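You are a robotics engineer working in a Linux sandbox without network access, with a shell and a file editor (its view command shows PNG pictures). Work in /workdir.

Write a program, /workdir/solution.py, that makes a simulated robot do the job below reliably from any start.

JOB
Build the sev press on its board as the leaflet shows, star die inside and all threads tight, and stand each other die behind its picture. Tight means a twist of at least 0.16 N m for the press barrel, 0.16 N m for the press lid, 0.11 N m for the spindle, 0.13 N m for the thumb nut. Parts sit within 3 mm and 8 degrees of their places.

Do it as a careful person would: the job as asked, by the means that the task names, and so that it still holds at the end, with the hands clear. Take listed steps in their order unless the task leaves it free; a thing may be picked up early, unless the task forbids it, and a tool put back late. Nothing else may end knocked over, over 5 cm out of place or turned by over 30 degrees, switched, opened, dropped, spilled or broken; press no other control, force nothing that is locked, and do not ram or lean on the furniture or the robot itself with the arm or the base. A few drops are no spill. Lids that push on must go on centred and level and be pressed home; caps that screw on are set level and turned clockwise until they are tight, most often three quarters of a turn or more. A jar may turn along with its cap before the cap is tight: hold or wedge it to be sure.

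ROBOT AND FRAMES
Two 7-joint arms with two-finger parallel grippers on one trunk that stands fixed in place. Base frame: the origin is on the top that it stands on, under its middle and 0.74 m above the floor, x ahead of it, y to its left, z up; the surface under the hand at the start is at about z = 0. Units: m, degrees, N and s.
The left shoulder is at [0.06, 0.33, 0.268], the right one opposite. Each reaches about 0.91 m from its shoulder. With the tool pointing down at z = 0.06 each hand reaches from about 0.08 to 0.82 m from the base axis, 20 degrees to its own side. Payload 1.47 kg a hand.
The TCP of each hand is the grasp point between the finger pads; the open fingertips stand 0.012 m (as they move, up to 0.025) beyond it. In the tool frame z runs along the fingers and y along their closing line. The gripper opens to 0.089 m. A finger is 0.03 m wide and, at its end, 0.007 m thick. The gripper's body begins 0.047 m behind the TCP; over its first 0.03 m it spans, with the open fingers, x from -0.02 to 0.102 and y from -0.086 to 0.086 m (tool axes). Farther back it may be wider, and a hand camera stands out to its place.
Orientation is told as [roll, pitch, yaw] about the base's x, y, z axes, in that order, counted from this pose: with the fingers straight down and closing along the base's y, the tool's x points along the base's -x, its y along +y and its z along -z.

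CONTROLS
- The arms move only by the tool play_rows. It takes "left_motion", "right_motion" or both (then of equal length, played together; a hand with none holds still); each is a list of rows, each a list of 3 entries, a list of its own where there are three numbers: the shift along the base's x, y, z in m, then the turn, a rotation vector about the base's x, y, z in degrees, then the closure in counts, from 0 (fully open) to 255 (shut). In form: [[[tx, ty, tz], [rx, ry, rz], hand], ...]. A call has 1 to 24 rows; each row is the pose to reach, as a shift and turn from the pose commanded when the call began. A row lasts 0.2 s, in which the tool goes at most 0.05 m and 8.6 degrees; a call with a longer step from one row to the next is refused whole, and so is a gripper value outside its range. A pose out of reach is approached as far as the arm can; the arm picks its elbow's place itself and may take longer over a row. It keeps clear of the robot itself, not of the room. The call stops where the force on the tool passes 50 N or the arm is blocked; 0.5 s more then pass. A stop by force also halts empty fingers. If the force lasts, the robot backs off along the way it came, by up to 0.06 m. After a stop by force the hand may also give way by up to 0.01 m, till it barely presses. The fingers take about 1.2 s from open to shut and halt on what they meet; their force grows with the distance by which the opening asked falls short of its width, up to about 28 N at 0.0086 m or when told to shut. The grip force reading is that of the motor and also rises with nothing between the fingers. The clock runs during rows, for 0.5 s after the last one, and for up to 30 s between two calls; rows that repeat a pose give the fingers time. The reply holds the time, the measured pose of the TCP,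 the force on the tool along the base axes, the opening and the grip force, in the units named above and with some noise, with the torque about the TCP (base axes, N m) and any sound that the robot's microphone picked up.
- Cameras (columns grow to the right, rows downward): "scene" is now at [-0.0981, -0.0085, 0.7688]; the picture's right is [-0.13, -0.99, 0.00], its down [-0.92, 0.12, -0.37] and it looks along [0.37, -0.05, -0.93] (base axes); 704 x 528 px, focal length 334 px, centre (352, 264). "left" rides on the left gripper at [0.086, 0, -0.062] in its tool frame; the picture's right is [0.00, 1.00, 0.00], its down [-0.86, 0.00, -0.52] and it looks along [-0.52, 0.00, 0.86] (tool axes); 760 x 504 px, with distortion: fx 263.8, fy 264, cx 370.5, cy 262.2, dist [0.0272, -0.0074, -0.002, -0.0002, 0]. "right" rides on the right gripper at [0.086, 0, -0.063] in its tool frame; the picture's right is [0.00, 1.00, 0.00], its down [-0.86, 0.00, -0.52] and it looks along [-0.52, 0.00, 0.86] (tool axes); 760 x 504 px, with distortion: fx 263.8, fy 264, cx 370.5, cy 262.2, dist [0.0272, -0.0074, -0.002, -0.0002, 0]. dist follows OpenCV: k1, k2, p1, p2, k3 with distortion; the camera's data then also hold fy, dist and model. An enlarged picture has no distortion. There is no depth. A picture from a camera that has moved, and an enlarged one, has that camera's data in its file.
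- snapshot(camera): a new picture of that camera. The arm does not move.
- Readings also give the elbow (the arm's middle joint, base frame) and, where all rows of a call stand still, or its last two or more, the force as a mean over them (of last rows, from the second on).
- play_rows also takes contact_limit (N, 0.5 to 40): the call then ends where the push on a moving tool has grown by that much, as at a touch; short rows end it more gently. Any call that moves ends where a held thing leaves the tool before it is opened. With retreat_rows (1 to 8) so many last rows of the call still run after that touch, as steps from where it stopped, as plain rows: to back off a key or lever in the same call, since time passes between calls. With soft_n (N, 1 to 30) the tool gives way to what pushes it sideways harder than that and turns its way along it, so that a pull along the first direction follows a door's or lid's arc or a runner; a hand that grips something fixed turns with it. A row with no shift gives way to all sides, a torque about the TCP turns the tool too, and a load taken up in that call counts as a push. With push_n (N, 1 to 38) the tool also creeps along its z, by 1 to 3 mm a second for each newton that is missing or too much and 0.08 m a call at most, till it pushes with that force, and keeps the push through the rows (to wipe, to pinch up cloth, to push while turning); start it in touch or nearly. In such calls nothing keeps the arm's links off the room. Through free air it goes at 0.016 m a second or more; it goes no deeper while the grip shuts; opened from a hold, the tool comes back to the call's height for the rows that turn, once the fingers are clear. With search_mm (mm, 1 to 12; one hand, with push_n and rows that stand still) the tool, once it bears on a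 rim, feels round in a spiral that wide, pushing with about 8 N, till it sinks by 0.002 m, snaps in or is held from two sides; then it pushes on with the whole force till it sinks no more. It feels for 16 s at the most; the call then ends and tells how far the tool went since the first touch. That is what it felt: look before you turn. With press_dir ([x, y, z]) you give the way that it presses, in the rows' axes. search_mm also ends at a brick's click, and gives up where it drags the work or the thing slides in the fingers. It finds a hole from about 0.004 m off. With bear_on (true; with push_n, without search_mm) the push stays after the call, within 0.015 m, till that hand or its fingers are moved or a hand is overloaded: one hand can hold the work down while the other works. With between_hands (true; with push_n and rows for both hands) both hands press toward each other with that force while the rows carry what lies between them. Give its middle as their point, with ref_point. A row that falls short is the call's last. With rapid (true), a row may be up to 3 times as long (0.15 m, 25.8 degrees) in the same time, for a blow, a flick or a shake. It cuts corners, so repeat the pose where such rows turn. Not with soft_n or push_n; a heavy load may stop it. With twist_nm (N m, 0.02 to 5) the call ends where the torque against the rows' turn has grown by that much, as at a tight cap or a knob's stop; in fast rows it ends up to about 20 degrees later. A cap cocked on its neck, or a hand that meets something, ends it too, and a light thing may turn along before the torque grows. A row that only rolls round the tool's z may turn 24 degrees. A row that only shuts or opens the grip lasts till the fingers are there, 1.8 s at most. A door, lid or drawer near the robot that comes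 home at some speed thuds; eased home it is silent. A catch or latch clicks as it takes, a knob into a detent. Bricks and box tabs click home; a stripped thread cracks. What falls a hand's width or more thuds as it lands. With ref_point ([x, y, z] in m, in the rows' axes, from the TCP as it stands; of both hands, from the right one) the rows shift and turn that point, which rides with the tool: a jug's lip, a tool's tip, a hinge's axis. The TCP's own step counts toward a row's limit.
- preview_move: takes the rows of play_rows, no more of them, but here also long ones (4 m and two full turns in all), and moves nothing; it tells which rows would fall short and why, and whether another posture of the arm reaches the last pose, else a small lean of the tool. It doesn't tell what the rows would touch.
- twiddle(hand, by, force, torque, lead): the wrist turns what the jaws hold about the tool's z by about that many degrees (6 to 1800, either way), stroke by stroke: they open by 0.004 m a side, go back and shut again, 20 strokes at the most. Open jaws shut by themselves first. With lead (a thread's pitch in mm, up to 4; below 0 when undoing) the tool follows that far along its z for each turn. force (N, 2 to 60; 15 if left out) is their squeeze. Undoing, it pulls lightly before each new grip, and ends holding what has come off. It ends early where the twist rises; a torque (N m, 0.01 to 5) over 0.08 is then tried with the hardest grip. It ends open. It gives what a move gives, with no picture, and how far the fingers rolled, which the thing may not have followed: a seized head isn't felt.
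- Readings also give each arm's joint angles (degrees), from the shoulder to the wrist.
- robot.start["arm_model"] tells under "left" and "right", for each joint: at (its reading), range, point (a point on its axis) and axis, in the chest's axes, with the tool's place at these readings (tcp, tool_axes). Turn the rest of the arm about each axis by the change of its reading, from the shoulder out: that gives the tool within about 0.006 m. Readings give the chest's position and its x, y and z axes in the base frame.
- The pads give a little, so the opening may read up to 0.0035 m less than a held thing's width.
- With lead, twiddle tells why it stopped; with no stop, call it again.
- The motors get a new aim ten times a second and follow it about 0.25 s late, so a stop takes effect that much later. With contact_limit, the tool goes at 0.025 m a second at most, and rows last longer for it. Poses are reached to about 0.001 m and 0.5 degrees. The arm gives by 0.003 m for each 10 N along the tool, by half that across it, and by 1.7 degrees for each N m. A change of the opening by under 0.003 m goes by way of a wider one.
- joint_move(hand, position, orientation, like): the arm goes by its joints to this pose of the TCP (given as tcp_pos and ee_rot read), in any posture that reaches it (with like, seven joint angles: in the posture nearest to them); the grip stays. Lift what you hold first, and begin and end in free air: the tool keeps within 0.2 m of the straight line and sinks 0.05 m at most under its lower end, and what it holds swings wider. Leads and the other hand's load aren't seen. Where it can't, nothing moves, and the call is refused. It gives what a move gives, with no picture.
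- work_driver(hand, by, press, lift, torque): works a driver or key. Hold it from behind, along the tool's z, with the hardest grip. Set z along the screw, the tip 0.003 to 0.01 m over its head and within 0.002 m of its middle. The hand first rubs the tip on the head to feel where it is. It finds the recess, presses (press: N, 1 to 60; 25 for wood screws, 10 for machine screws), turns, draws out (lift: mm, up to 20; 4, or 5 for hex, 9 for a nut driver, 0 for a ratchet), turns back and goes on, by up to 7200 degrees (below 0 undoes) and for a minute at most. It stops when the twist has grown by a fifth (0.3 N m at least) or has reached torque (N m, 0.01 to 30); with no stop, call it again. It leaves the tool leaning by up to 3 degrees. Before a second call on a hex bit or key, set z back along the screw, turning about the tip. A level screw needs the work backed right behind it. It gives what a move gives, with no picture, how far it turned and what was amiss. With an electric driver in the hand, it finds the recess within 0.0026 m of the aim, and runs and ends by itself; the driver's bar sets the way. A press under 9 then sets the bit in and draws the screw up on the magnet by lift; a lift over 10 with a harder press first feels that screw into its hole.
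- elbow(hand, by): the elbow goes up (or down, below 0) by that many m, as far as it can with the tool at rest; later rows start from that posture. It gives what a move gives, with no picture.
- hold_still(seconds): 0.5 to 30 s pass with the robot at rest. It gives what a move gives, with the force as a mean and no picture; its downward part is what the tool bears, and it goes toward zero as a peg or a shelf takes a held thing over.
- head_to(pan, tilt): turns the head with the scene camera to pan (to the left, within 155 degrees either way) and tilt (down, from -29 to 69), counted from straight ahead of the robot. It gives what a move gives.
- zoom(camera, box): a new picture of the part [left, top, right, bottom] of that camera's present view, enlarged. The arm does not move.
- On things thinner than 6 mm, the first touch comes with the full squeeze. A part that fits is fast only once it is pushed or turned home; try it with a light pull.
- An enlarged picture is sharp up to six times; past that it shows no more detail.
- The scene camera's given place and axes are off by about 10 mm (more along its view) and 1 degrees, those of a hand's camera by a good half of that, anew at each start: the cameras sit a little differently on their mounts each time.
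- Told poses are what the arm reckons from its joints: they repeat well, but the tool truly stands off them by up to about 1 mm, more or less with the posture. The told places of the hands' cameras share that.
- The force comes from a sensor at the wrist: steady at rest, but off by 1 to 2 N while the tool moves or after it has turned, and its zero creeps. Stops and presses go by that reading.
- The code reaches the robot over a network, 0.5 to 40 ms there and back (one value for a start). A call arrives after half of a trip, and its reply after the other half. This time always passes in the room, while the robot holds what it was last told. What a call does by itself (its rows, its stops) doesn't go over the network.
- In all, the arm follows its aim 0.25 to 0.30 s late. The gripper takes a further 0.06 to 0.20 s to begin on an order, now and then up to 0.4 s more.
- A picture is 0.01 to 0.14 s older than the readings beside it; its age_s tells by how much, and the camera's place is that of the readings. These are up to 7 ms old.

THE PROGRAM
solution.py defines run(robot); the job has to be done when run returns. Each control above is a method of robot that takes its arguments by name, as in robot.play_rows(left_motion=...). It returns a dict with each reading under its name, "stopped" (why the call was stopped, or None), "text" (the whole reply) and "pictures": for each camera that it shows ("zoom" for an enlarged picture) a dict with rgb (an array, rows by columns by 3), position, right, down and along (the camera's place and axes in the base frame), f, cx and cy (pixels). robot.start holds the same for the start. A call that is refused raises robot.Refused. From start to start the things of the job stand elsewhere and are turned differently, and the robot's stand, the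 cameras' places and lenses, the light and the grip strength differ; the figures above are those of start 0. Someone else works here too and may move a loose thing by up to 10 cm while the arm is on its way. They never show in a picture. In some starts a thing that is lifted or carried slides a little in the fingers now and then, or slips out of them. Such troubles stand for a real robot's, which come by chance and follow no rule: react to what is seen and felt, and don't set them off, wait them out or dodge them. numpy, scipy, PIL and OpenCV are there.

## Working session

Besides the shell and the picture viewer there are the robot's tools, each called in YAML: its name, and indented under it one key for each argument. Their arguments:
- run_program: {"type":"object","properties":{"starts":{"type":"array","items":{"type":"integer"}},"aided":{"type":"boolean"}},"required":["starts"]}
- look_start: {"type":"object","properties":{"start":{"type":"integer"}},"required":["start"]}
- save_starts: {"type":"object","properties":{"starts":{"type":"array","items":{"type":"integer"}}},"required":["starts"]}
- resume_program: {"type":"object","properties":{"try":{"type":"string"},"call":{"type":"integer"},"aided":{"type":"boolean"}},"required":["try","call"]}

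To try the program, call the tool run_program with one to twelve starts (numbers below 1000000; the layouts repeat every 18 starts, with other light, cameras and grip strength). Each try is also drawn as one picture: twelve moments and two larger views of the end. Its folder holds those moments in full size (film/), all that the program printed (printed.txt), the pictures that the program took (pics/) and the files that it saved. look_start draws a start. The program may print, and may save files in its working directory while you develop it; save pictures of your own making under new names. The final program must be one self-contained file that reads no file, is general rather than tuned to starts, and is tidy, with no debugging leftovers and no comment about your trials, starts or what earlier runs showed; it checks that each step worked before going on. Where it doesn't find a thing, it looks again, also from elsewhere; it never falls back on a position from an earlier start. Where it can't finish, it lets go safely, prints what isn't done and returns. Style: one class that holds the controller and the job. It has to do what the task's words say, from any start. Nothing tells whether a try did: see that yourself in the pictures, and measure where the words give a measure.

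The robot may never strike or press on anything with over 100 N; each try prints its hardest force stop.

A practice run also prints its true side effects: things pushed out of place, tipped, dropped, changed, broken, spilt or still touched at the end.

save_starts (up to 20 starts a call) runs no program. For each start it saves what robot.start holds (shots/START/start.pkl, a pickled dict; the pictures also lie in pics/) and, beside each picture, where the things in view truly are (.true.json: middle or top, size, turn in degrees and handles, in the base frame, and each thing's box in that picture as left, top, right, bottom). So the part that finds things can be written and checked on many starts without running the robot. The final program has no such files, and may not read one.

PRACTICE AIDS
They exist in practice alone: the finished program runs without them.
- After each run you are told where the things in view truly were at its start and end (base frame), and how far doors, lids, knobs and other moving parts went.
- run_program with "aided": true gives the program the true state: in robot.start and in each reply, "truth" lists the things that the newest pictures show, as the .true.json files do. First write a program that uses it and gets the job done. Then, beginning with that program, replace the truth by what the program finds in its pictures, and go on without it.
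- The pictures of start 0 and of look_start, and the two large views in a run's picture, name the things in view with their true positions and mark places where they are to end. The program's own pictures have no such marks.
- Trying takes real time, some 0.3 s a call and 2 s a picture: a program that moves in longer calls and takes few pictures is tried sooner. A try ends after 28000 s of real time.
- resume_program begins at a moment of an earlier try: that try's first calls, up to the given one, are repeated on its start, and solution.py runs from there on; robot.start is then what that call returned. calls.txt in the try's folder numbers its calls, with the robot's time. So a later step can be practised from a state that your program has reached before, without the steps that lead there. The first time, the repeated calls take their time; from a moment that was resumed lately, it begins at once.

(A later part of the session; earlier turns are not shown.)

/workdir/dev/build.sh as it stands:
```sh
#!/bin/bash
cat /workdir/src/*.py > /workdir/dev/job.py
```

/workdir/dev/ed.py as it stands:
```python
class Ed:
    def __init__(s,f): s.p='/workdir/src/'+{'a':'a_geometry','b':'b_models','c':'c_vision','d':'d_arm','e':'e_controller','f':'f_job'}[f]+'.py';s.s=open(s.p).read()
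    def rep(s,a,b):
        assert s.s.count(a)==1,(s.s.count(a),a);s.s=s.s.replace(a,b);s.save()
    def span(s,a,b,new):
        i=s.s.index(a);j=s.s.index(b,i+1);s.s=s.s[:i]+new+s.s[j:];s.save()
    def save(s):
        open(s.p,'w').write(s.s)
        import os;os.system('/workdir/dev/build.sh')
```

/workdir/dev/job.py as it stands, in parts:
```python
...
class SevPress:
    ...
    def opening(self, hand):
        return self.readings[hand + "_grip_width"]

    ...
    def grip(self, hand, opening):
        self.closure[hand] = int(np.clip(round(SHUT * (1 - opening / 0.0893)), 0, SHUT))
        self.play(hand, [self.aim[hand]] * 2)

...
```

View /workdir/pics/o.png

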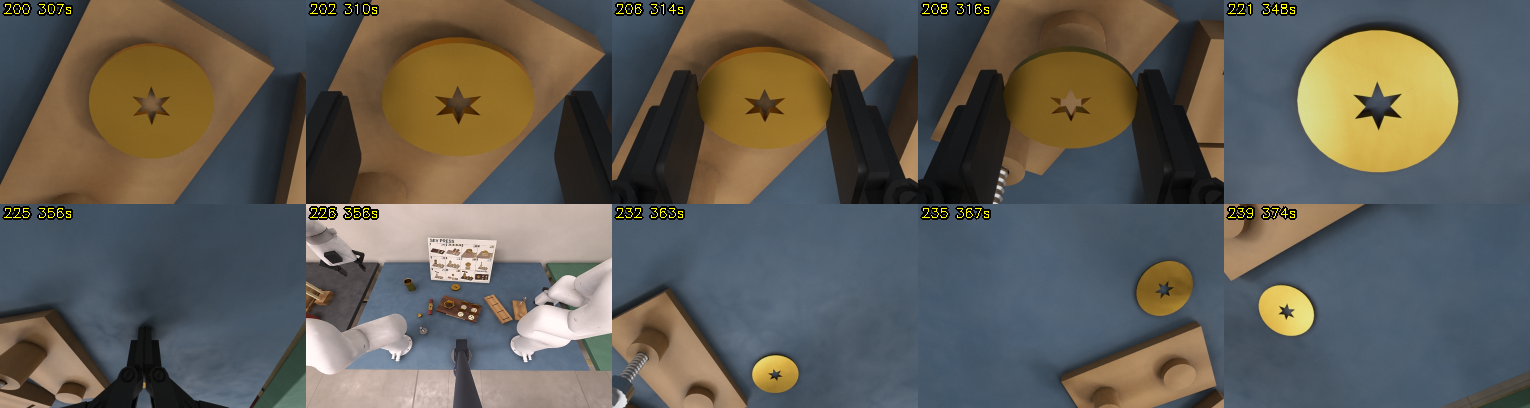

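```bash
cd /workdir; grep -n "def finger_tip" -A5 src/*.py; sed -n 196,232p runs/052_start100/out.txt | cut -c1-260; echo; sed -n 170,200p runs/052_start122/out.txt | cut -c1-220
```

```text
src/b_models.py:220:def finger_tip(opening):
src/b_models.py-221-    """How far the fingertips stand beyond the TCP: they swing on links 55 mm long."""
src/b_models.py-222-    return np.sqrt(0.055 ** 2 - (opening / 2 - 0.009) ** 2) - 0.030
src/b_models.py-223-
src/b_models.py-224-
src/b_models.py-225-def hand_solids(opening):
   > lift_off right coarse die (-0.2 0.0 24.3 y180.0 t-0.0,-90.0)
  #113 t171.8 play_ r8  p[204.6, -278.7, 84.6] r[0.3, 0.1, -92.6] F[-0.19, -0.07, -0.27] Tz0.0 w2.7/25.2 q[79, -28, -44, 164, 150, -41, 155]
  < take right
    TRUTH coarse die (203.8 -279.3 60.4 y-92.6 t-87.4,2.6) {'centre': [0.204, -0.279, 0.03], 'yaw': -93.0, 'tilt': 0, 'foot_top_z': [0.004, 0.055]}
 < fetch right
  #114 preview right hand would fall short: row 5, 6, 7 (row 5: joint 5, 7 at its end (1 is at the shoulder); short by 0.015 m and 129.0 degrees;
 > put_aside right
  > move_die right
  #117 t174.7 play_ r11  p[323.3, -283.4, 90.2] r[-0.3, -0.1, -92.5] F[0.21, -0.16, -0.62] Tz0.0 w2.7/24.8 q[116, -19, -94, 140, 151, -43, 136]
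   = measure v118 die holder (293.1 -283.2 1.2 y177.6 t0.0,-0.2) -> [(293.1 -284.3 0.6 y177.6 t0.0,-0.2) 1]
  #119 t176.4 play_ r7 {'contact_limit': 5} p[323.8, -285.1, 74.6] r[-0.4, -0.2, -92.6] F[0.0, -0.5, 0.4] Tz-0.01 w2.7/25.1 q[121, -20, -100, 141, 148, -41, 139] stopped in row 5 (right hand): the force on the tool changed by as much as was asked; the commande
  #120 t177.4 play_ r14 {'contact_limit': 4} p[323.7, -285.1, 74.6] r[-0.4, -0.2, -92.6] F[0.0, -0.2, 0.5] Tz-0.01 w2.7/25.1 q[121, -20, -100, 141, 148, -41, 139] stopped in row 2 (right hand): the force on the tool changed by as much as was asked; the command
   > in_slot right
  #121 t179.1 play_ r6  p[325.3, -285.2, 76.0] r[-0.5, -0.2, -92.6] F[-0.29, -0.19, -0.37] Tz-0.02 w2.7/25.4 q[121, -21, -100, 140, 148, -41, 139]
  #122 t180.8 play_ r6  p[321.4, -285.4, 76.3] r[-0.4, -0.2, -92.6] F[0.58, 0.14, -0.33] Tz0.01 w3.2/25.0 q[120, -20, -98, 141, 149, -41, 138]
  #123 t182.2 play_ r4  p[323.8, -284.7, 74.4] r[-0.4, -0.3, -92.6] F[0.11, -0.47, 0.26] Tz-0.01 w2.7/24.8 q[121, -20, -99, 141, 148, -41, 139]
   < in_slot False
  #124 t184.1 play_ r7  p[323.7, -284.4, 119.7] r[-0.4, -0.2, -92.6] F[0.06, 0.1, -0.13] Tz0.0 w2.7/25.0 q[105, -19, -84, 138, 154, -48, 133]
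 < put_aside False
 > install right
  > bring right
  #126 t186.2 play_ r8  p[306.5, -180.1, 99.6] r[0.1, -0.1, -88.6] F[0.24, 0.06, -0.79] Tz0.0 w2.7/24.8 q[144, -18, -102, 135, 155, -44, 149]
   = measure v127 board (263.8 -90.6 0.5 y-88.5 t0.0,0.0) -> [(263.5 -90.3 0.6 y-88.5 t0.0,0.0) 0.9902]
  < bring (92.0 40.0 35.3 y-0.0 t0.0,-90.0)
    TRUTH coarse die (305.6 -180.9 75.4 y-88.6 t-88.6,-1.4) {'centre': [0.307, -0.18, 0.054], 'yaw': -89.0, 'tilt': 2, 'foot_top_z': [0.028, 0.08]}
  > insert right (92.0 40.0 35.3 y-0.0 t0.0,-90.0)
  #128 t187.6 play_ r6 {'contact_limit': 5} p[307.8, -181.5, 94.4] r[0.1, -0.2, -88.8] F[0.0, -0.1, 1.1] Tz0.0 w3.2/24.8 q[146, -18, -104, 135, 153, -44, 150] stopped in row 3 (right hand): the force on the tool changed by as much as was asked; the commanded p
  #129 t188.6 play_ r22 {'contact_limit': 4} p[306.8, -180.4, 94.3] r[0.0, -0.2, -88.2] F[-0.2, -0.2, 0.5] Tz0.0 w3.2/24.7 q[146, -18, -104, 135, 153, -44, 150] stopped in row 2 (right hand): the force on the tool changed by as much as was asked; the commanded
   > is_in right (92.0 40.0 35.3 y-0.0 t0.0,-90.0)
    > in_slot right
  #130 t190.3 play_ r6  p[308.9, -180.5, 96.5] r[0.1, -0.2, -88.3] F[0.13, 0.07, -0.42] Tz0.0 w3.2/25.1 q[145, -19, -104, 135, 153, -44, 150]
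  #131 t192.0 play_ r6  p[304.9, -180.8, 96.3] r[0.1, -0.2, -88.3] F[0.07, 0.0, -0.42] Tz-0.01 w3.2/25.0 q[144, -18, -102, 136, 154, -44, 149]
  #132 t193.3 play_ r4  p[306.7, -180.3, 94.9] r[0.1, -0.2, -88.3] F[-0.01, -0.09, -0.44] Tz-0.01 w3.2/25.0 q[146, -18, -103, 135, 153, -44, 150]
    < in_slot False
   < is_in False
  #133 t201.1 play_ r3 {'push_n': 6, 'search_mm': 2.5, 'press_dir': [0, 0, -1]} p[304.4, -180.4, 80.1] r[0.1, -0.4, -88.3] F[-0.12, -0.19, 4.34] Tz0.0 w3.2/25.0 q[149, -20, -106, 137, 150, -42, 154] the right tool went since the first touch: [-0.0025, -0.0003,
   > is_in right (92.0 40.0 35.3 y-0.0 t0.0,-90.0)

  < take right
    TRUTH coarse die (158.0 -200.5 59.7 y-92.3 t-87.7,2.3) {'centre': [0.157, -0.199, 0.029], 'yaw': -93.0, 'tilt': 0, 'foot_top_z': [0.004, 0.055]}
 < fetch right
 > put_aside right
  > move_die right
  #98 t148.1 play_ r11  p[276.7, -205.6, 88.6] r[0.2, 0.3, 87.3] F[0.07, 0.21, -0.82] Tz0.0 w3.2/24.8 q[129, -31, -82, 146, 137, -48, -7]
   = measure v99 die holder (247.5 -204.7 0.3 y177.3 t-0.0,0.1) -> [(247.6 -205.8 0.1 y177.4 t-0.0,0.0) 1]
  #100 t150.1 play_ r7 {'contact_limit': 5} p[276.4, -206.6, 72.2] r[-0.2, -0.3, 87.3] F[-0.05, -0.05, -0.38] Tz0.0 w3.2/25.0 q[131, -30, -85, 148, 135, -44, -5]
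  #101 t152.9 play_ r13 {'contact_limit': 4} p[277.1, -207.0, 54.1] r[0.1, 0.0, 87.3] F[0.2, -0.1, 0.4] Tz0.0 w3.2/24.4 q[137, -29, -92, 148, 133, -42, -3] stopped in row 11 (right hand): the force on the tool changed by
  #102 t154.0 play_ r2  p[277.1, -207.0, 54.1] r[0.1, 0.0, 87.3] F[0.16, -0.12, 0.02] Tz0.0 w14.1/0.2 q[137, -29, -92, 148, 133, -42, -3]
  #103 t155.9 play_ r7  p[277.3, -207.3, 99.3] r[0.1, 0.0, 87.3] F[0.07, -0.1, 0.07] Tz-0.01 w14.1/0.0 q[126, -32, -78, 146, 138, -50, -8]
 < put_aside True
  #105 t158.1 play_ r8  p[277.7, -207.0, 349.9] r[0.1, -0.1, 87.4] F[0.0, 0.0, 0.1] Tz0.0 w14.1/0.1 q[116, -38, -50, 115, 152, -91, -15]
  #106 t162.7 joint r  p[339.9, -460.4, 349.7] r[-0.1, 0.0, 155.1] F[-0.2, 0.0, 0.8] Tz-0.01 w14.1/0.0 q[-24, -33, 0, 127, 0, 86, 0]
 > fetch coarse die
  > take coarse die
   > seize coarse die [left right]
    > hover coarse die [left right]
  #108 t168.1 play_ l24  p[276.7, -206.6, 140.1] r[0.0, 0.0, 87.3] F[-0.47, -0.26, 0.32] Tz0.0 w20.0/0.0 q[29, 35, 48, 96, -29, 62, -6]
  #109 t168.8 play_ l1  p[276.7, -206.6, 140.3] r[0.0, 0.0, 87.3] F[-0.49, -0.11, 0.52] Tz0.0 w20.0/0.1 q[29, 35, 48, 96, -29, 62, -6]
    < hover [left (0.0 0.0 24.5 y-0.0 t0.0,90.0)]
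    = measure v110 die holder (247.6 -205.8 0.1 y177.4 t-0.0,0.0) -> [(247.4 -205.0 0.1 y176.8 t-0.0,0.0) 1]
  #111 t170.7 play_ l6  p[276.9, -206.4, 88.2] r[0.1, 0.0, 86.8] F[-0.22, -0.28, 0.26] Tz0.0 w20.0/0.1 q[31, 39, 45, 99, -32, 56, -5]
    = measure v112 die holder (247.4 -205.0 0.1 y176.8 t-0.0,0.0) -> [(247.2 -205.0 0.1 y176.8 t-0.0,0.0) 1]
  #113 t173.1 play_ l5  p[276.6, -206.1, 82.8] r[0.1, 0.0, 86.8] F[-0.42, -0.16, 0.61] Tz0.0 w20.0/0.1 q[31, 40, 45, 99, -33, 55, -5]
    > close_in left coarse die (0.0 0.0 24.5 y-0.0 t0.0,90.0) 3
  #114 t175.4 play_ l9 {'contact_limit': 6} p[276.1, -205.7, 54.0] r[0.1, 0.0, 86.8] F[0.32, -0.29, -0.53] Tz0.0 w20.0/0.0 q[32, 42, 43, 100, -35, 52, -3]
  #115 t176.9 play_ l2  p[276.0, -205.7, 53.9] r[-0.4, 0.0, 86.8] F[0.32, -0.13, -0.45] Tz-0.01 w3.2/24.8 q[32, 42, 42, 100, -35, 52, -3]
   < seize [left (0.0 0.0 24.5 y-0.0 t0.0,90.0)]
   > lift_off left coarse die (0.6 0.0 24.3 y-0.0 t0.0,90.0)
  #116 t179.1 play_ l8  p[276.0, -206.3, 83.7] r[-0.5, 0.0, 86.8] F[0.16, 0.03, -0.82] Tz-0.01 w3.2/25.2 q[30, 40, 46, 99, -34, 56, -4]
```

```bash
cd /workdir/dev; python3 - <<'E'
from ed import Ed
e=Ed('e')
e.rep('''        """Shuts the fingers. Tells whether they met something of this width."""
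        self.width[hand] = width * MM
''','''        """Shuts the fingers. Tells whether they met something of this width. Their tips reach
        farther as they close, so they go no more than a little past a wide thing that isn't there."""
        self.width[hand] = width * MM
        if width > 30:
            self.grip(hand, (width - 7) * MM)
            if self.opening(hand) < (width - 5) * MM:
                return False
''')
E
cd ..; grep -n "#18[4-9] " runs/052_start92/out.txt | cut -c1-330; grep -n "#10[2-7] " runs/052_start93/out.txt | cut -c1-330; sed -n 200,232p runs/052_start122/out.txt | grep -n "#\|TRUTH\|settle" | cut -c1-190 | head -12
```

```text
350:  #184 t280.9 play_ r2  p[260.3, -360.7, 139.9] r[-0.1, 0.0, 26.2] F[-0.06, -0.25, -0.25] Tz0.01 w64.0/0.0 q[-48, -69, 41, 171, 39, 76, 112]
353:  #186 t283.6 play_ r8  p[259.9, -360.4, 54.5] r[0.1, 0.0, 26.0] F[0.04, -0.59, -0.27] Tz0.01 w64.0/0.1 q[-23, -40, 24, 181, 24, 39, 130]
355:  #188 t285.3 play_ r5  p[260.0, -361.8, 50.4] r[0.1, 0.0, 26.0] F[-0.34, -0.46, 0.03] Tz0.0 w64.0/0.0 q[-23, -38, 24, 181, 25, 37, 130]
357:  #189 t286.2 play_ r5 {'contact_limit': 6} p[260.1, -362.1, 49.5] r[0.1, 0.0, 26.0] F[-0.2, 0.0, -0.1] Tz0.0 w64.0/0.1 q[-23, -38, 24, 181, 25, 37, 130] right hand out of reach, approached as far as the arm can: row 2 (row 2: the arm would meet the robot's body; short by 0.005 m and 0.0 degrees)
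193:  #102 t162.7 play_ l2  p[384.5, -221.7, 57.8] r[0.0, 0.1, 86.8] F[0.1, 0.32, 0.8] Tz0.0 w14.0/0.0 q[28, 55, 47, 80, -42, 63, -12]
194:  #103 t164.6 play_ l7  p[384.2, -221.4, 102.6] r[0.0, 0.1, 86.8] F[0.05, 0.29, 0.18] Tz-0.01 w14.0/0.2 q[27, 52, 50, 78, -40, 68, -13]
207:  #107 t167.2 play_ l7  p[383.3, -221.2, 343.5] r[0.0, 0.2, 86.7] F[0.4, -0.1, -0.4] Tz0.0 w14.0/0.0 q[52, 54, 44, 19, -37, 111, -27] left hand out of reach, approached as far as the arm can: row 7 (row 7: the arm is stretched; short by 0.006 m and 0.0 degrees)
1:  #116 t179.1 play_ l8  p[276.0, -206.3, 83.7] r[-0.5, 0.0, 86.8] F[0.16, 0.03, -0.82] Tz-0.01 w3.2/25.2 q[30, 40, 46, 99, -34, 56, -4]
3:    TRUTH coarse die (276.7 -207.2 59.3 y-93.2 t-86.8,3.2) {'centre': [0.278, -0.206, 0.029], 'yaw': -93.0, 'tilt': 0, 'foot_top_z': [0.004, 0.055]}
7:  #118 t181.1 play_ l22  p[308.4, -158.7, 123.6] r[-0.5, 0.0, 111.1] F[1.1, 0.9, -1.0] Tz0.0 w0.0/22.8 q[24, 29, 45, 106, -25, 55, 11] stopped in row 8 (left hand): the held thing left the
11:    TRUTH coarse die (309.3 -159.4 99.2 y-68.9 t-68.9,-21.1) {'centre': [0.303, -0.211, 0.02], 'yaw': -96.0, 'tilt': 90, 'foot_top_z': [0.018, 0.021]}
14:  #121 t182.5 play_ l2  p[306.2, -159.6, 123.6] r[-0.4, 0.1, 110.8] F[0.2, 0.21, -0.64] Tz0.0 w12.0/0.1 q[24, 29, 45, 106, -25, 55, 11]
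15:  #122 t184.0 play_ l5  p[305.3, -159.7, 183.7] r[-0.4, 0.1, 110.8] F[0.2, 0.26, -0.21] Tz0.0 w12.0/0.0 q[22, 24, 48, 102, -20, 63, 8]
20:  #123 t185.9 play_ l2  p[305.4, -159.7, 183.6] r[-0.4, 0.1, 110.8] F[0.4, 0.11, -0.55] Tz0.0 w79.2/0.1 q[22, 24, 48, 102, -20, 63, 8]
21:  #125 t188.1 play_ l8  p[274.7, -207.2, 150.2] r[0.0, 0.1, 119.4] F[0.14, 0.02, -0.85] Tz0.01 w79.2/0.1 q[33, 32, 43, 96, -24, 62, 23]
22:  #128 t191.7 play_ l15  p[274.3, -207.3, 150.3] r[0.0, 0.3, 29.5] F[0.1, -0.67, 0.09] Tz-0.03 w79.2/0.1 q[22, 40, 59, 95, -36, 66, -60]
23:  #131 t197.2 play_ l24  p[274.0, -207.5, 149.9] r[0.2, -0.1, -150.4] F[0.3, 0.1, -0.3] Tz-0.01 w79.2/0.2 q[45, 27, 27, 97, -14, 59, 107]
24:  #132 t198.3 play_ l3  p[274.3, -207.4, 149.9] r[0.2, -0.1, -150.5] F[0.31, 0.22, -0.48] Tz0.01 w79.2/0.1 q[45, 27, 27, 97, -14, 59, 107]
26:   > settle coarse die (303.1 -211.3 19.4 y-0.1 t-0.3,0.2)
```

```bash
cd /workdir; grep -n "def shut" -A12 src/e_controller.py; dev/build.sh; awk 'length>132' dev/job.py; cp dev/job.py solution.py; python3 -m py_compile solution.py && wc -l solution.py; rm -rf /tmp/src_053; cp -r src /tmp/src_053; diff <(cat /tmp/src_051/*.py) solution.py | grep -c '^[<>]'
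```

```text
217:    def shut(self, hand, width):
218-        """Shuts the fingers. Tells whether they met something of this width. Their tips reach
219-        farther as they close, so they go no more than a little past a wide thing that isn't there."""
220-        self.width[hand] = width * MM
221-        if width > 30:
222-            self.grip(hand, (width - 7) * MM)
223-            if self.opening(hand) < (width - 5) * MM:
224-                return False
225-        self.grip(hand, 0)
226-        return self.grips(hand)
227-
228-    def hand_skin(self, hand, opening, bare=False):
229-        """Points on the hand and on what it holds, in the tool's frame."""
2231 solution.py
95
```

run_program:
  starts: [126,127,128,129,130,131,132,133,134,135,136,137]

```text
start 126: the program ran to its end; ended at 1050 s after 504 calls; force stops 0; side effects: none; picture: runs/053_start126/film.png
truly, at the start (base frame, m): press board middle [0.193, -0.095, 0.012], turned -89.0 degrees; die ring middle [0.334, 0.004, 0.01], turned -114.0 degrees; fine die middle [0.301, -0.31, 0.029], turned -90.0 degrees; coarse die middle [0.181, -0.31, 0.029], turned -90.0 degrees; ribbon die middle [0.361, -0.311, 0.029], turned -90.0 degrees; three hole die middle [0.241, -0.31, 0.029], turned -90.0 degrees; star die middle [0.261, -0.462, 0.026], turned -81.0 degrees; piston middle [0.417, 0.103, 0.037], turned 88.0 degrees; cross handle middle [0.134, 0.084, 0.008], turned 19.0 degrees; press barrel middle [0.285, 0.353, 0.048], turned 51.0 degrees; press lid middle [0.037, 0.183, 0.014], turned 149.0 degrees; spindle middle [0.34, -0.449, 0.062], turned -81.0 degrees; thumb nut middle [0.258, 0.127, 0.01], turned -106.0 degrees; sev press leaflet middle [0.524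, -0.153, 0.133], turned -93.0 degrees; die holder middle [0.271, -0.31, 0.009], turned -90.0 degrees; parts holder middle [0.301, -0.455, 0.02], turned -81.0 degrees
truly, at the end (base frame, m): press board middle [0.193, -0.096, 0.012], turned -89.0 degrees; die ring middle [0.191, -0.031, 0.026], turned -151.0 degrees; fine die middle [0.234, -0.12, 0.036], turned -89.0 degrees; coarse die middle [0.235, -0.187, 0.036], turned -89.0 degrees; ribbon die middle [0.177, -0.121, 0.036], turned -89.0 degrees; three hole die middle [0.178, -0.188, 0.036], turned -89.0 degrees; piston middle [0.192, -0.03, 0.059], turned 94.0 degrees; cross handle middle [0.192, -0.03, 0.182], turned 90.0 degrees; press barrel middle [0.191, -0.031, 0.07], turned 43.0 degrees; press lid middle [0.191, -0.031, 0.119], turned -143.0 degrees; spindle middle [0.191, -0.031, 0.146], turned 90.0 degrees; thumb nut middle [0.191, -0.031, 0.196], turned -95.0 degrees; parts holder middle [0.301, -0.455, 0.02], turned -81.0 degrees; die holder middle [0.299, -0.306, 0.009], turned -90.0 degrees; sev press leaflet middle [0.524, -0.153, 0.133], turned -93.0 degrees
The press barrel is tight at 0.27 N m.
The press lid is tight at 0.27 N m.
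The spindle is tight at 0.17 N m.
The thumb nut is tight at 0.21 N m.
The press is built and the dies stand in their slots.

start 127: the program ran to its end; ended at 987 s after 477 calls; force stops 0; side effects: none; picture: runs/053_start127/film.png
truly, at the start (base frame, m): press board middle [0.297, 0.061, 0.012], turned -95.0 degrees; die ring middle [0.325, 0.349, 0.01], turned -49.0 degrees; fine die middle [0.346, -0.154, 0.029], turned -101.0 degrees; coarse die middle [0.228, -0.131, 0.029], turned -101.0 degrees; ribbon die middle [0.405, -0.165, 0.029], turned -101.0 degrees; three hole die middle [0.287, -0.142, 0.029], turned -101.0 degrees; star die middle [0.289, -0.321, 0.026], turned -67.0 degrees; piston middle [0.301, 0.254, 0.037], turned -69.0 degrees; cross handle middle [0.462, 0.169, 0.008], turned 51.0 degrees; press barrel middle [0.143, 0.224, 0.048], turned -127.0 degrees; press lid middle [0.289, 0.523, 0.014], turned -83.0 degrees; spindle middle [0.363, -0.29, 0.062], turned -67.0 degrees; thumb nut middle [0.507, 0.418, 0.01], turned -147.0 degrees; die holder middle [0.316, -0.148, 0.009], turned -101.0 degrees; sev press leaflet middle [0.641, 0.106, 0.133], turned -93.0 degrees; parts holder middle [0.326, -0.305, 0.02], turned -67.0 degrees
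truly, at the end (base frame, m): press board middle [0.297, 0.061, 0.012], turned -95.0 degrees; die ring middle [0.302, 0.126, 0.026], turned -97.0 degrees; fine die middle [0.335, 0.033, 0.036], turned -95.0 degrees; coarse die middle [0.33, -0.034, 0.036], turned -95.0 degrees; ribbon die middle [0.278, 0.037, 0.036], turned -95.0 degrees; three hole die middle [0.273, -0.029, 0.035], turned -95.0 degrees; piston middle [0.303, 0.126, 0.059], turned -81.0 degrees; cross handle middle [0.302, 0.125, 0.182], turned -94.0 degrees; press barrel middle [0.302, 0.126, 0.07], turned -53.0 degrees; press lid middle [0.302, 0.126, 0.12], turned -86.0 degrees; spindle middle [0.302, 0.126, 0.147], turned 85.0 degrees; thumb nut middle [0.302, 0.126, 0.196], turned -135.0 degrees; parts holder middle [0.326, -0.305, 0.02], turned -67.0 degrees
The press barrel is tight at 0.24 N m.
The press lid is tight at 0.25 N m.
The spindle is tight at 0.18 N m.
The thumb nut is tight at 0.18 N m.
The press is built and the dies stand in their slots.

start 128: the program ran to its end; ended at 986 s after 503 calls; force stops 0; side effects: none; picture: runs/053_start128/film.png
truly, at the start (base frame, m): press board middle [0.311, 0.012, 0.012], turned -112.0 degrees; die ring middle [0.298, 0.338, 0.01], turned -17.0 degrees; fine die middle [0.34, -0.215, 0.029], turned -66.0 degrees; coarse die middle [0.231, -0.264, 0.029], turned -66.0 degrees; ribbon die middle [0.395, -0.19, 0.029], turned -66.0 degrees; three hole die middle [0.286, -0.24, 0.029], turned -66.0 degrees; star die middle [0.26, -0.363, 0.026], turned -94.0 degrees; piston middle [0.147, 0.216, 0.037], turned 174.0 degrees; cross handle middle [0.324, 0.195, 0.008], turned 3.0 degrees; press barrel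 middle [0.487, 0.343, 0.048], turned 177.0 degrees; press lid middle [0.497, 0.04, 0.014], turned 83.0 degrees; spindle middle [0.34, -0.368, 0.062], turned -94.0 degrees; thumb nut middle [0.257, 0.253, 0.01], turned 160.0 degrees; sev press leaflet middle [0.658, 0.003, 0.133], turned -94.0 degrees; die holder middle [0.313, -0.227, 0.009], turned -66.0 degrees; parts holder middle [0.3, -0.366, 0.02], turned -94.0 degrees
truly, at the end (base frame, m): press board middle [0.311, 0.012, 0.012], turned -112.0 degrees; die ring middle [0.335, 0.072, 0.026], turned -54.0 degrees; fine die middle [0.339, -0.026, 0.036], turned -112.0 degrees; coarse die middle [0.314, -0.088, 0.035], turned -112.0 degrees; ribbon die middle [0.287, -0.005, 0.036], turned 68.0 degrees; three hole die middle [0.261, -0.067, 0.036], turned -112.0 degrees; cross handle middle [0.336, 0.072, 0.182], turned -113.0 degrees; press barrel middle [0.335, 0.072, 0.07], turned -158.0 degrees; press lid middle [0.335, 0.072, 0.12], turned 164.0 degrees; spindle middle [0.335, 0.072, 0.147], turned 69.0 degrees; thumb nut middle [0.335, 0.072, 0.196], turned -178.0 degrees; parts holder middle [0.3, -0.366, 0.02], turned -94.0 degrees; die holder middle [0.313, -0.228, 0.009], turned -66.0 degrees
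The press barrel is tight at 0.23 N m.
The press lid is tight at 0.25 N m.
The spindle is tight at 0.17 N m.
The thumb nut is tight at 0.18 N m.
The press is built and the dies stand in their slots.

start 129: the program ran to its end; ended at 1052 s after 493 calls; force stops 0; side effects: none; picture: runs/053_start129/film.png
truly, at the start (base frame, m): press board middle [0.349, -0.127, 0.012], turned -94.0 degrees; die ring middle [0.484, 0.241, 0.01], turned 98.0 degrees; fine die middle [0.302, -0.324, 0.029], turned -85.0 degrees; coarse die middle [0.182, -0.334, 0.029], turned -85.0 degrees; ribbon die middle [0.362, -0.318, 0.029], turned -85.0 degrees; three hole die middle [0.242, -0.329, 0.029], turned -85.0 degrees; piston middle [0.232, -0.103, 0.037], turned 9.0 degrees; cross handle middle [0.356, 0.159, 0.008], turned -88.0 degrees; press barrel middle [0.133, 0.091, 0.048], turned 77.0 degrees; press lid middle [0.225, 0.246, 0.014], turned 118.0 degrees; thumb nut middle [0.253, 0.107, 0.01], turned -166.0 degrees; sev press leaflet middle [0.551, -0.12, 0.133], turned -94.0 degrees; parts holder middle [0.218, -0.468, 0.02], turned -82.0 degrees; die holder middle [0.272, -0.326, 0.009], turned -85.0 degrees
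truly, at the end (base frame, m): press board middle [0.349, -0.127, 0.012], turned -94.0 degrees; die ring middle [0.353, -0.062, 0.026], turned 84.0 degrees; fine die middle [0.388, -0.155, 0.036], turned 86.0 degrees; coarse die middle [0.383, -0.222, 0.036], turned -94.0 degrees; ribbon die middle [0.33, -0.151, 0.036], turned 86.0 degrees; three hole die middle [0.326, -0.218, 0.036], turned -94.0 degrees; cross handle middle [0.354, -0.063, 0.182], turned -94.0 degrees; press barrel middle [0.353, -0.062, 0.07], turned 113.0 degrees; press lid middle [0.353, -0.062, 0.119], turned 178.0 degrees; spindle middle [0.353, -0.062, 0.146], turned 86.0 degrees; thumb nut middle [0.353, -0.062, 0.196], turned -154.0 degrees; parts holder middle [0.218, -0.468, 0.02], turned -82.0 degrees; die holder middle [0.3, -0.328, 0.009], turned -85.0 degrees; header post middle [0.413, 0.79, 0.099], turned -90.0 degrees
The press barrel is tight at 0.30 N m.
The press lid is tight at 0.28 N m.
The spindle is tight at 0.19 N m.
The thumb nut is tight at 0.24 N m.
The press is built and the dies stand in their slots.

start 130: the program ran to its end; ended at 971 s after 456 calls; force stops 0; side effects: none; picture: runs/053_start130/film.png
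truly, at the start (base frame, m): press board middle [0.306, 0.065, 0.012], turned -97.0 degrees; die ring middle [0.448, 0.078, 0.01], turned -179.0 degrees; fine die middle [0.417, -0.139, 0.029], turned -97.0 degrees; coarse die middle [0.298, -0.125, 0.029], turned -97.0 degrees; ribbon die middle [0.477, -0.147, 0.029], turned -97.0 degrees; three hole die middle [0.358, -0.132, 0.029], turned -97.0 degrees; star die middle [0.294, -0.277, 0.026], turned -95.0 degrees; piston middle [0.371, 0.518, 0.037], turned -129.0 degrees; cross handle middle [0.422, 0.245, 0.008], turned 8.0 degrees; press barrel middle [0.268, 0.34, 0.048], turned 169.0 degrees; press lid middle [0.359, 0.343, 0.014], turned 128.0 degrees; spindle middle [0.373, -0.283, 0.062], turned -95.0 degrees; thumb nut middle [0.204, 0.335, 0.01], turned -54.0 degrees; die holder middle [0.388, -0.136, 0.009], turned -97.0 degrees; parts holder middle [0.333, -0.28, 0.02], turned -95.0 degrees; sev press leaflet middle [0.639, 0.177, 0.133], turned -94.0 degrees
truly, at the end (base frame, m): press board middle [0.307, 0.067, 0.012], turned -97.0 degrees; die ring middle [0.314, 0.132, 0.026], turned -159.0 degrees; fine die middle [0.344, 0.038, 0.036], turned -96.0 degrees; coarse die middle [0.336, -0.028, 0.035], turned -97.0 degrees; ribbon die middle [0.287, 0.044, 0.035], turned -97.0 degrees; three hole die middle [0.28, -0.022, 0.035], turned -97.0 degrees; piston middle [0.314, 0.131, 0.059], turned 172.0 degrees; cross handle middle [0.314, 0.132, 0.182], turned -98.0 degrees; press barrel middle [0.314, 0.132, 0.07], turned 149.0 degrees; press lid middle [0.314, 0.132, 0.12], turned 172.0 degrees; spindle middle [0.314, 0.132, 0.147], turned -6.0 degrees; thumb nut middle [0.314, 0.132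, 0.196], turned -17.0 degrees; parts holder middle [0.333, -0.28, 0.02], turned -95.0 degrees
The press barrel is tight at 0.26 N m.
The press lid is tight at 0.24 N m.
The spindle is tight at 0.17 N m.
The thumb nut is tight at 0.21 N m.
The press is built and the dies stand in their slots.

start 131: the program ran to its end; ended at 1290 s after 658 calls; force stops 0; side effects: none; picture: runs/053_start131/film.png
truly, at the start (base frame, m): press board middle [0.365, -0.197, 0.012], turned -96.0 degrees; die ring middle [0.137, 0.146, 0.01], turned -53.0 degrees; fine die middle [0.383, -0.43, 0.029], turned -77.0 degrees; coarse die middle [0.266, -0.456, 0.029], turned -77.0 degrees; ribbon die middle [0.442, -0.416, 0.029], turned -77.0 degrees; three hole die middle [0.325, -0.443, 0.029], turned -77.0 degrees; star die middle [0.435, -0.569, 0.026], turned -91.0 degrees; piston middle [0.233, -0.121, 0.037], turned -57.0 degrees; cross handle middle [0.464, 0.046, 0.008], turned 161.0 degrees; press barrel middle [0.097, 0.016, 0.048], turned -48.0 degrees; press lid middle [0.323, 0.153, 0.014], turned 74.0 degrees; spindle middle [0.515, -0.57, 0.062], turned -91.0 degrees; thumb nut middle [0.22, -0.014, 0.01], turned 161.0 degrees; die holder middle [0.354, -0.436, 0.009], turned -77.0 degrees; parts holder middle [0.475, -0.57, 0.02], turned -91.0 degrees; sev press leaflet middle [0.646, -0.267, 0.133], turned -96.0 degrees
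truly, at the end (base frame, m): press board middle [0.366, -0.197, 0.012], turned -96.0 degrees; die ring middle [0.372, -0.133, 0.026], turned -99.0 degrees; fine die middle [0.403, -0.226, 0.035], turned 84.0 degrees; coarse die middle [0.396, -0.293, 0.036], turned 83.0 degrees; ribbon die middle [0.346, -0.22, 0.036], turned 84.0 degrees; three hole die middle [0.339, -0.287, 0.036], turned 84.0 degrees; cross handle middle [0.373, -0.133, 0.182], turned 85.0 degrees; press barrel middle [0.372, -0.133, 0.07], turned -1.0 degrees; press lid middle [0.372, -0.133, 0.12], turned 107.0 degrees; spindle middle [0.372, -0.133, 0.147], turned -6.0 degrees; thumb nut middle [0.372, -0.133, 0.196], turned -156.0 degrees; header post middle [0.363, 0.69, 0.099], turned -90.0 degrees; die holder middle [0.354, -0.436, 0.009], turned -77.0 degrees; header post middle [0.413, 0.69, 0.099], turned -90.0 degrees; parts holder middle [0.475, -0.57, 0.02], turned -91.0 degrees; organic garam masala box middle [0.218, 0.7, 0.055], turned -92.0 degrees
Setback: the fine die slipped out of the fingers.
Setback: the fine die slipped out of the fingers.
Setback: the star die slipped out of the fingers.
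Setback: the star die slipped out of the fingers.
Setback: the star die slipped out of the fingers.
Setback: the star die doesn't go in.
Setback: the fingers missed the star die.
The press barrel is tight at 0.26 N m.
The press lid is tight at 0.25 N m.
The spindle is tight at 0.17 N m.
The thumb nut is tight at 0.23 N m.
The press is built and the dies stand in their slots.

start 132: the program ran to its end; ended at 1238 s after 647 calls; force stops 0; side effects: none; picture: runs/053_start132/film.png
truly, at the start (base frame, m): press board middle [0.218, -0.03, 0.012], turned -93.0 degrees; die ring middle [0.378, 0.315, 0.01], turned 5.0 degrees; fine die middle [0.318, -0.218, 0.029], turned -88.0 degrees; coarse die middle [0.198, -0.222, 0.029], turned -88.0 degrees; ribbon die middle [0.378, -0.216, 0.029], turned -88.0 degrees; three hole die middle [0.258, -0.22, 0.029], turned -88.0 degrees; star die middle [0.199, -0.329, 0.026], turned -97.0 degrees; piston middle [0.354, -0.042, 0.037], turned 77.0 degrees; cross handle middle [0.366, 0.192, 0.008], turned -134.0 degrees; press barrel middle [0.167, 0.222, 0.048], turned 13.0 degrees; press lid middle [0.189, 0.448, 0.014], turned -103.0 degrees; spindle middle [0.278, -0.338, 0.062], turned -97.0 degrees; thumb nut middle [0.189, 0.289, 0.01], turned -9.0 degrees; sev press leaflet middle [0.541, -0.137, 0.133], turned -97.0 degrees; die holder middle [0.288, -0.219, 0.009], turned -88.0 degrees; parts holder middle [0.238, -0.333, 0.02], turned -97.0 degrees
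truly, at the end (base frame, m): press board middle [0.217, -0.03, 0.012], turned -93.0 degrees; die ring middle [0.221, 0.035, 0.026], turned -36.0 degrees; fine die middle [0.256, -0.058, 0.036], turned -94.0 degrees; coarse die middle [0.252, -0.125, 0.035], turned 86.0 degrees; ribbon die middle [0.199, -0.054, 0.036], turned 86.0 degrees; three hole die middle [0.195, -0.121, 0.036], turned -94.0 degrees; piston middle [0.222, 0.035, 0.059], turned 84.0 degrees; cross handle middle [0.221, 0.034, 0.182], turned 88.0 degrees; press barrel middle [0.221, 0.035, 0.07], turned 73.0 degrees; press lid middle [0.221, 0.035, 0.12], turned -104.0 degrees; spindle middle [0.221, 0.035, 0.147], turned -1.0 degrees; thumb nut middle [0.221, 0.035, 0.196], turned -21.0 degrees; parts holder middle [0.238, -0.333, 0.02], turned -97.0 degrees; die holder middle [0.288, -0.219, 0.009], turned -88.0 degrees
Setback: the ribbon die slipped out of the fingers.
The press barrel is tight at 0.24 N m.
The press lid is tight at 0.25 N m.
The spindle is tight at 0.18 N m.
The thumb nut is tight at 0.18 N m.
The press is built and the dies stand in their slots.

start 133: the program ran to its end; ended at 1004 s after 474 calls; force stops 0; side effects: none; picture: runs/053_start133/film.png
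truly, at the start (base frame, m): press board middle [0.311, -0.025, 0.012], turned -107.0 degrees; die ring middle [0.37, 0.386, 0.01], turned 0.0 degrees; fine die middle [0.336, -0.253, 0.029], turned -89.0 degrees; coarse die middle [0.216, -0.255, 0.029], turned -89.0 degrees; ribbon die middle [0.396, -0.251, 0.029], turned -89.0 degrees; three hole die middle [0.276, -0.254, 0.029], turned -89.0 degrees; star die middle [0.238, -0.38, 0.026], turned -117.0 degrees; piston middle [0.582, 0.17, 0.037], turned 140.0 degrees; cross handle middle [0.459, -0.029, 0.008], turned 96.0 degrees; press barrel middle [0.562, 0.314, 0.048], turned -84.0 degrees; press lid middle [0.325, 0.199, 0.014], turned 113.0 degrees; spindle middle [0.309, -0.417, 0.062], turned -117.0 degrees; thumb nut middle [0.275, 0.27, 0.01], turned 169.0 degrees; sev press leaflet middle [0.618, -0.095, 0.133], turned -86.0 degrees; die holder middle [0.306, -0.253, 0.009], turned -89.0 degrees; parts holder middle [0.274, -0.398, 0.02], turned -117.0 degrees
truly, at the end (base frame, m): press board middle [0.311, -0.025, 0.012], turned -107.0 degrees; die ring middle [0.331, 0.037, 0.026], turned -50.0 degrees; fine die middle [0.342, -0.061, 0.036], turned -107.0 degrees; coarse die middle [0.323, -0.125, 0.036], turned -107.0 degrees; ribbon die middle [0.288, -0.044, 0.036], turned -107.0 degrees; three hole die middle [0.269, -0.108, 0.036], turned -107.0 degrees; piston middle [0.331, 0.037, 0.059], turned -16.0 degrees; cross handle middle [0.331, 0.037, 0.182], turned 71.0 degrees; press barrel middle [0.331, 0.037, 0.07], turned -81.0 degrees; press lid middle [0.331, 0.037, 0.12], turned 174.0 degrees; spindle middle [0.331, 0.037, 0.147], turned -18.0 degrees; thumb nut middle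 [0.331, 0.037, 0.196], turned 166.0 degrees; parts holder middle [0.274, -0.398, 0.02], turned -117.0 degrees; die holder middle [0.306, -0.253, 0.009], turned -89.0 degrees
The press barrel is tight at 0.24 N m.
The press lid is tight at 0.26 N m.
The spindle is tight at 0.17 N m.
The thumb nut is tight at 0.20 N m.
The press is built and the dies stand in their slots.

start 134: the program ran to its end; ended at 1022 s after 478 calls; force stops 0; side effects: none; picture: runs/053_start134/film.png
truly, at the start (base frame, m): press board middle [0.344, -0.026, 0.012], turned 98.0 degrees; die ring middle [0.12, 0.198, 0.01], turned 42.0 degrees; fine die middle [0.395, -0.236, 0.029], turned -76.0 degrees; coarse die middle [0.279, -0.265, 0.029], turned -76.0 degrees; ribbon die middle [0.453, -0.222, 0.029], turned -76.0 degrees; three hole die middle [0.337, -0.251, 0.029], turned -76.0 degrees; star die middle [0.294, -0.379, 0.026], turned -105.0 degrees; piston middle [0.191, -0.111, 0.037], turned 64.0 degrees; cross handle middle [0.205, 0.116, 0.008], turned 95.0 degrees; press barrel middle [0.481, -0.052, 0.048], turned -68.0 degrees; press lid middle [0.361, 0.187, 0.014], turned -92.0 degrees; spindle middle [0.372, -0.399, 0.062], turned -105.0 degrees; thumb nut middle [0.479, 0.339, 0.01], turned -167.0 degrees; die holder middle [0.366, -0.243, 0.009], turned -76.0 degrees; parts holder middle [0.333, -0.389, 0.02], turned -105.0 degrees; sev press leaflet middle [0.648, 0.042, 0.133], turned -96.0 degrees
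truly, at the end (base frame, m): press board middle [0.344, -0.026, 0.012], turned 98.0 degrees; die ring middle [0.353, -0.091, 0.026], turned 35.0 degrees; fine die middle [0.301, -0.007, 0.036], turned -82.0 degrees; coarse die middle [0.291, 0.059, 0.036], turned -82.0 degrees; ribbon die middle [0.357, 0.001, 0.036], turned -82.0 degrees; three hole die middle [0.348, 0.068, 0.036], turned -82.0 degrees; cross handle middle [0.353, -0.091, 0.182], turned 99.0 degrees; press barrel middle [0.353, -0.091, 0.07], turned -8.0 degrees; press lid middle [0.353, -0.091, 0.12], turned -50.0 degrees; spindle middle [0.353, -0.091, 0.147], turned 10.0 degrees; thumb nut middle [0.353, -0.091, 0.196], turned -171.0 degrees; parts holder middle [0.333, -0.389, 0.02], turned -105.0 degrees; die holder middle [0.366, -0.243, 0.009], turned -76.0 degrees
The press barrel is tight at 0.23 N m.
The press lid is tight at 0.26 N m.
The spindle is tight at 0.19 N m.
The thumb nut is tight at 0.19 N m.
The press is built and the dies stand in their slots.

start 135: the program ran to its end; ended at 1096 s after 527 calls; force stops 0; side effects: none; picture: runs/053_start135/film.png
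truly, at the start (base frame, m): press board middle [0.338, 0.07, 0.012], turned -90.0 degrees; die ring middle [0.401, 0.498, 0.01], turned -136.0 degrees; fine die middle [0.324, -0.154, 0.029], turned -101.0 degrees; coarse die middle [0.206, -0.131, 0.029], turned -101.0 degrees; ribbon die middle [0.383, -0.166, 0.029], turned -101.0 degrees; three hole die middle [0.265, -0.143, 0.029], turned -101.0 degrees; star die middle [0.238, -0.319, 0.026], turned -63.0 degrees; piston middle [0.206, 0.202, 0.037], turned 172.0 degrees; cross handle middle [0.27, 0.328, 0.008], turned -45.0 degrees; press barrel middle [0.469, 0.11, 0.048], turned -22.0 degrees; press lid middle [0.375, 0.298, 0.014], turned 170.0 degrees; spindle middle [0.309, -0.283, 0.062], turned -63.0 degrees; thumb nut middle [0.395, 0.396, 0.01], turned -170.0 degrees; die holder middle [0.295, -0.148, 0.009], turned -101.0 degrees; sev press leaflet middle [0.628, 0.157, 0.133], turned -87.0 degrees; parts holder middle [0.273, -0.301, 0.02], turned -63.0 degrees
truly, at the end (base frame, m): press board middle [0.338, 0.07, 0.012], turned -90.0 degrees; die ring middle [0.338, 0.135, 0.026], turned 87.0 degrees; fine die middle [0.378, 0.045, 0.036], turned -90.0 degrees; coarse die middle [0.377, -0.022, 0.036], turned -90.0 degrees; ribbon die middle [0.321, 0.045, 0.036], turned -90.0 degrees; three hole die middle [0.321, -0.022, 0.036], turned 90.0 degrees; star die middle [0.337, 0.136, 0.021], turned 1.0 degrees; piston middle [0.338, 0.136, 0.059], turned 149.0 degrees; cross handle middle [0.338, 0.135, 0.182], turned -92.0 degrees; press barrel middle [0.338, 0.135, 0.07], turned 27.0 degrees; press lid middle [0.338, 0.135, 0.12], turned -140.0 degrees; spindle middle [0.338, 0.135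, 0.147], turned 86.0 degrees; thumb nut middle [0.338, 0.135, 0.196], turned -41.0 degrees; parts holder middle [0.273, -0.301, 0.02], turned -63.0 degrees
Setback: the three hole die slipped out of the fingers.
Setback: the die ring slipped out of the fingers.
The press barrel is tight at 0.26 N m.
The press lid is tight at 0.25 N m.
The spindle is tight at 0.19 N m.
The thumb nut is tight at 0.18 N m.
The press is built and the dies stand in their slots.

start 136: the program ran to its end; ended at 1042 s after 509 calls; force stops 0; side effects: none; picture: runs/053_start136/film.png
truly, at the start (base frame, m): press board middle [0.265, -0.089, 0.012], turned -89.0 degrees; die ring middle [0.389, 0.121, 0.01], turned -24.0 degrees; fine die middle [0.3, -0.294, 0.029], turned -93.0 degrees; coarse die middle [0.18, -0.287, 0.029], turned -93.0 degrees; ribbon die middle [0.36, -0.297, 0.029], turned -93.0 degrees; three hole die middle [0.24, -0.29, 0.029], turned -93.0 degrees; star die middle [0.247, -0.428, 0.026], turned -75.0 degrees; piston middle [0.122, -0.079, 0.037], turned 81.0 degrees; cross handle middle [0.397, -0.029, 0.008], turned -112.0 degrees; press barrel middle [0.382, 0.248, 0.048], turned 152.0 degrees; press lid middle [0.228, 0.212, 0.014], turned -158.0 degrees; spindle middle [0.324, -0.407, 0.062], turned -75.0 degrees; thumb nut middle [0.425, 0.353, 0.01], turned 55.0 degrees; die holder middle [0.27, -0.292, 0.009], turned -93.0 degrees; sev press leaflet middle [0.602, -0.019, 0.133], turned -94.0 degrees; parts holder middle [0.286, -0.417, 0.02], turned -75.0 degrees
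truly, at the end (base frame, m): press board middle [0.265, -0.089, 0.012], turned -89.0 degrees; die ring middle [0.264, -0.024, 0.026], turned -92.0 degrees; fine die middle [0.306, -0.114, 0.036], turned -89.0 degrees; coarse die middle [0.307, -0.181, 0.036], turned -89.0 degrees; ribbon die middle [0.249, -0.114, 0.036], turned -89.0 degrees; three hole die middle [0.249, -0.181, 0.036], turned -89.0 degrees; cross handle middle [0.265, -0.024, 0.182], turned -86.0 degrees; press barrel middle [0.264, -0.024, 0.07], turned 177.0 degrees; press lid middle [0.264, -0.024, 0.12], turned -107.0 degrees; spindle middle [0.264, -0.024, 0.147], turned 93.0 degrees; thumb nut middle [0.264, -0.024, 0.196], turned -157.0 degrees; parts holder middle [0.286, -0.417, 0.02], turned -75.0 degrees; die holder middle [0.291, -0.284, 0.009], turned -93.0 degrees
Setback: the die ring slipped out of the fingers.
The press barrel is tight at 0.24 N m.
The press lid is tight at 0.24 N m.
The spindle is tight at 0.18 N m.
The thumb nut is tight at 0.16 N m.
The press is built and the dies stand in their slots.

start 137: the program ran to its end; ended at 938 s after 439 calls; force stops 0; side effects: none; picture: runs/053_start137/film.png
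truly, at the start (base frame, m): press board middle [0.31, 0.077, 0.012], turned -94.0 degrees; die ring middle [0.279, 0.51, 0.01], turned 166.0 degrees; fine die middle [0.333, -0.156, 0.029], turned -87.0 degrees; coarse die middle [0.213, -0.162, 0.029], turned -87.0 degrees; ribbon die middle [0.393, -0.153, 0.029], turned -87.0 degrees; three hole die middle [0.273, -0.159, 0.029], turned -87.0 degrees; star die middle [0.227, -0.274, 0.026], turned -116.0 degrees; piston middle [0.365, 0.413, 0.037], turned 32.0 degrees; cross handle middle [0.493, -0.021, 0.008], turned 82.0 degrees; press barrel middle [0.367, 0.282, 0.048], turned 159.0 degrees; press lid middle [0.498, 0.377, 0.014], turned 92.0 degrees; spindle middle [0.298, -0.31, 0.062], turned -116.0 degrees; thumb nut middle [0.268, 0.256, 0.01], turned 127.0 degrees; die holder middle [0.303, -0.158, 0.009], turned -87.0 degrees; sev press leaflet middle [0.66, 0.105, 0.133], turned -88.0 degrees; parts holder middle [0.263, -0.292, 0.02], turned -116.0 degrees
truly, at the end (base frame, m): press board middle [0.31, 0.077, 0.012], turned -94.0 degrees; die ring middle [0.314, 0.142, 0.026], turned 84.0 degrees; fine die middle [0.348, 0.049, 0.036], turned -94.0 degrees; coarse die middle [0.344, -0.017, 0.036], turned -94.0 degrees; ribbon die middle [0.291, 0.053, 0.036], turned -94.0 degrees; three hole die middle [0.287, -0.014, 0.036], turned -94.0 degrees; piston middle [0.314, 0.142, 0.059], turned -25.0 degrees; cross handle middle [0.314, 0.142, 0.182], turned 86.0 degrees; press barrel middle [0.314, 0.142, 0.07], turned -156.0 degrees; press lid middle [0.314, 0.142, 0.12], turned 115.0 degrees; spindle middle [0.314, 0.142, 0.147], turned -3.0 degrees; thumb nut middle [0.314, 0.142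, 0.196], turned 109.0 degrees; parts holder middle [0.263, -0.292, 0.02], turned -116.0 degrees
The press barrel is tight at 0.23 N m.
The press lid is tight at 0.24 N m.
The spindle is tight at 0.17 N m.
The thumb nut is tight at 0.18 N m.
The press is built and the dies stand in their slots.
```

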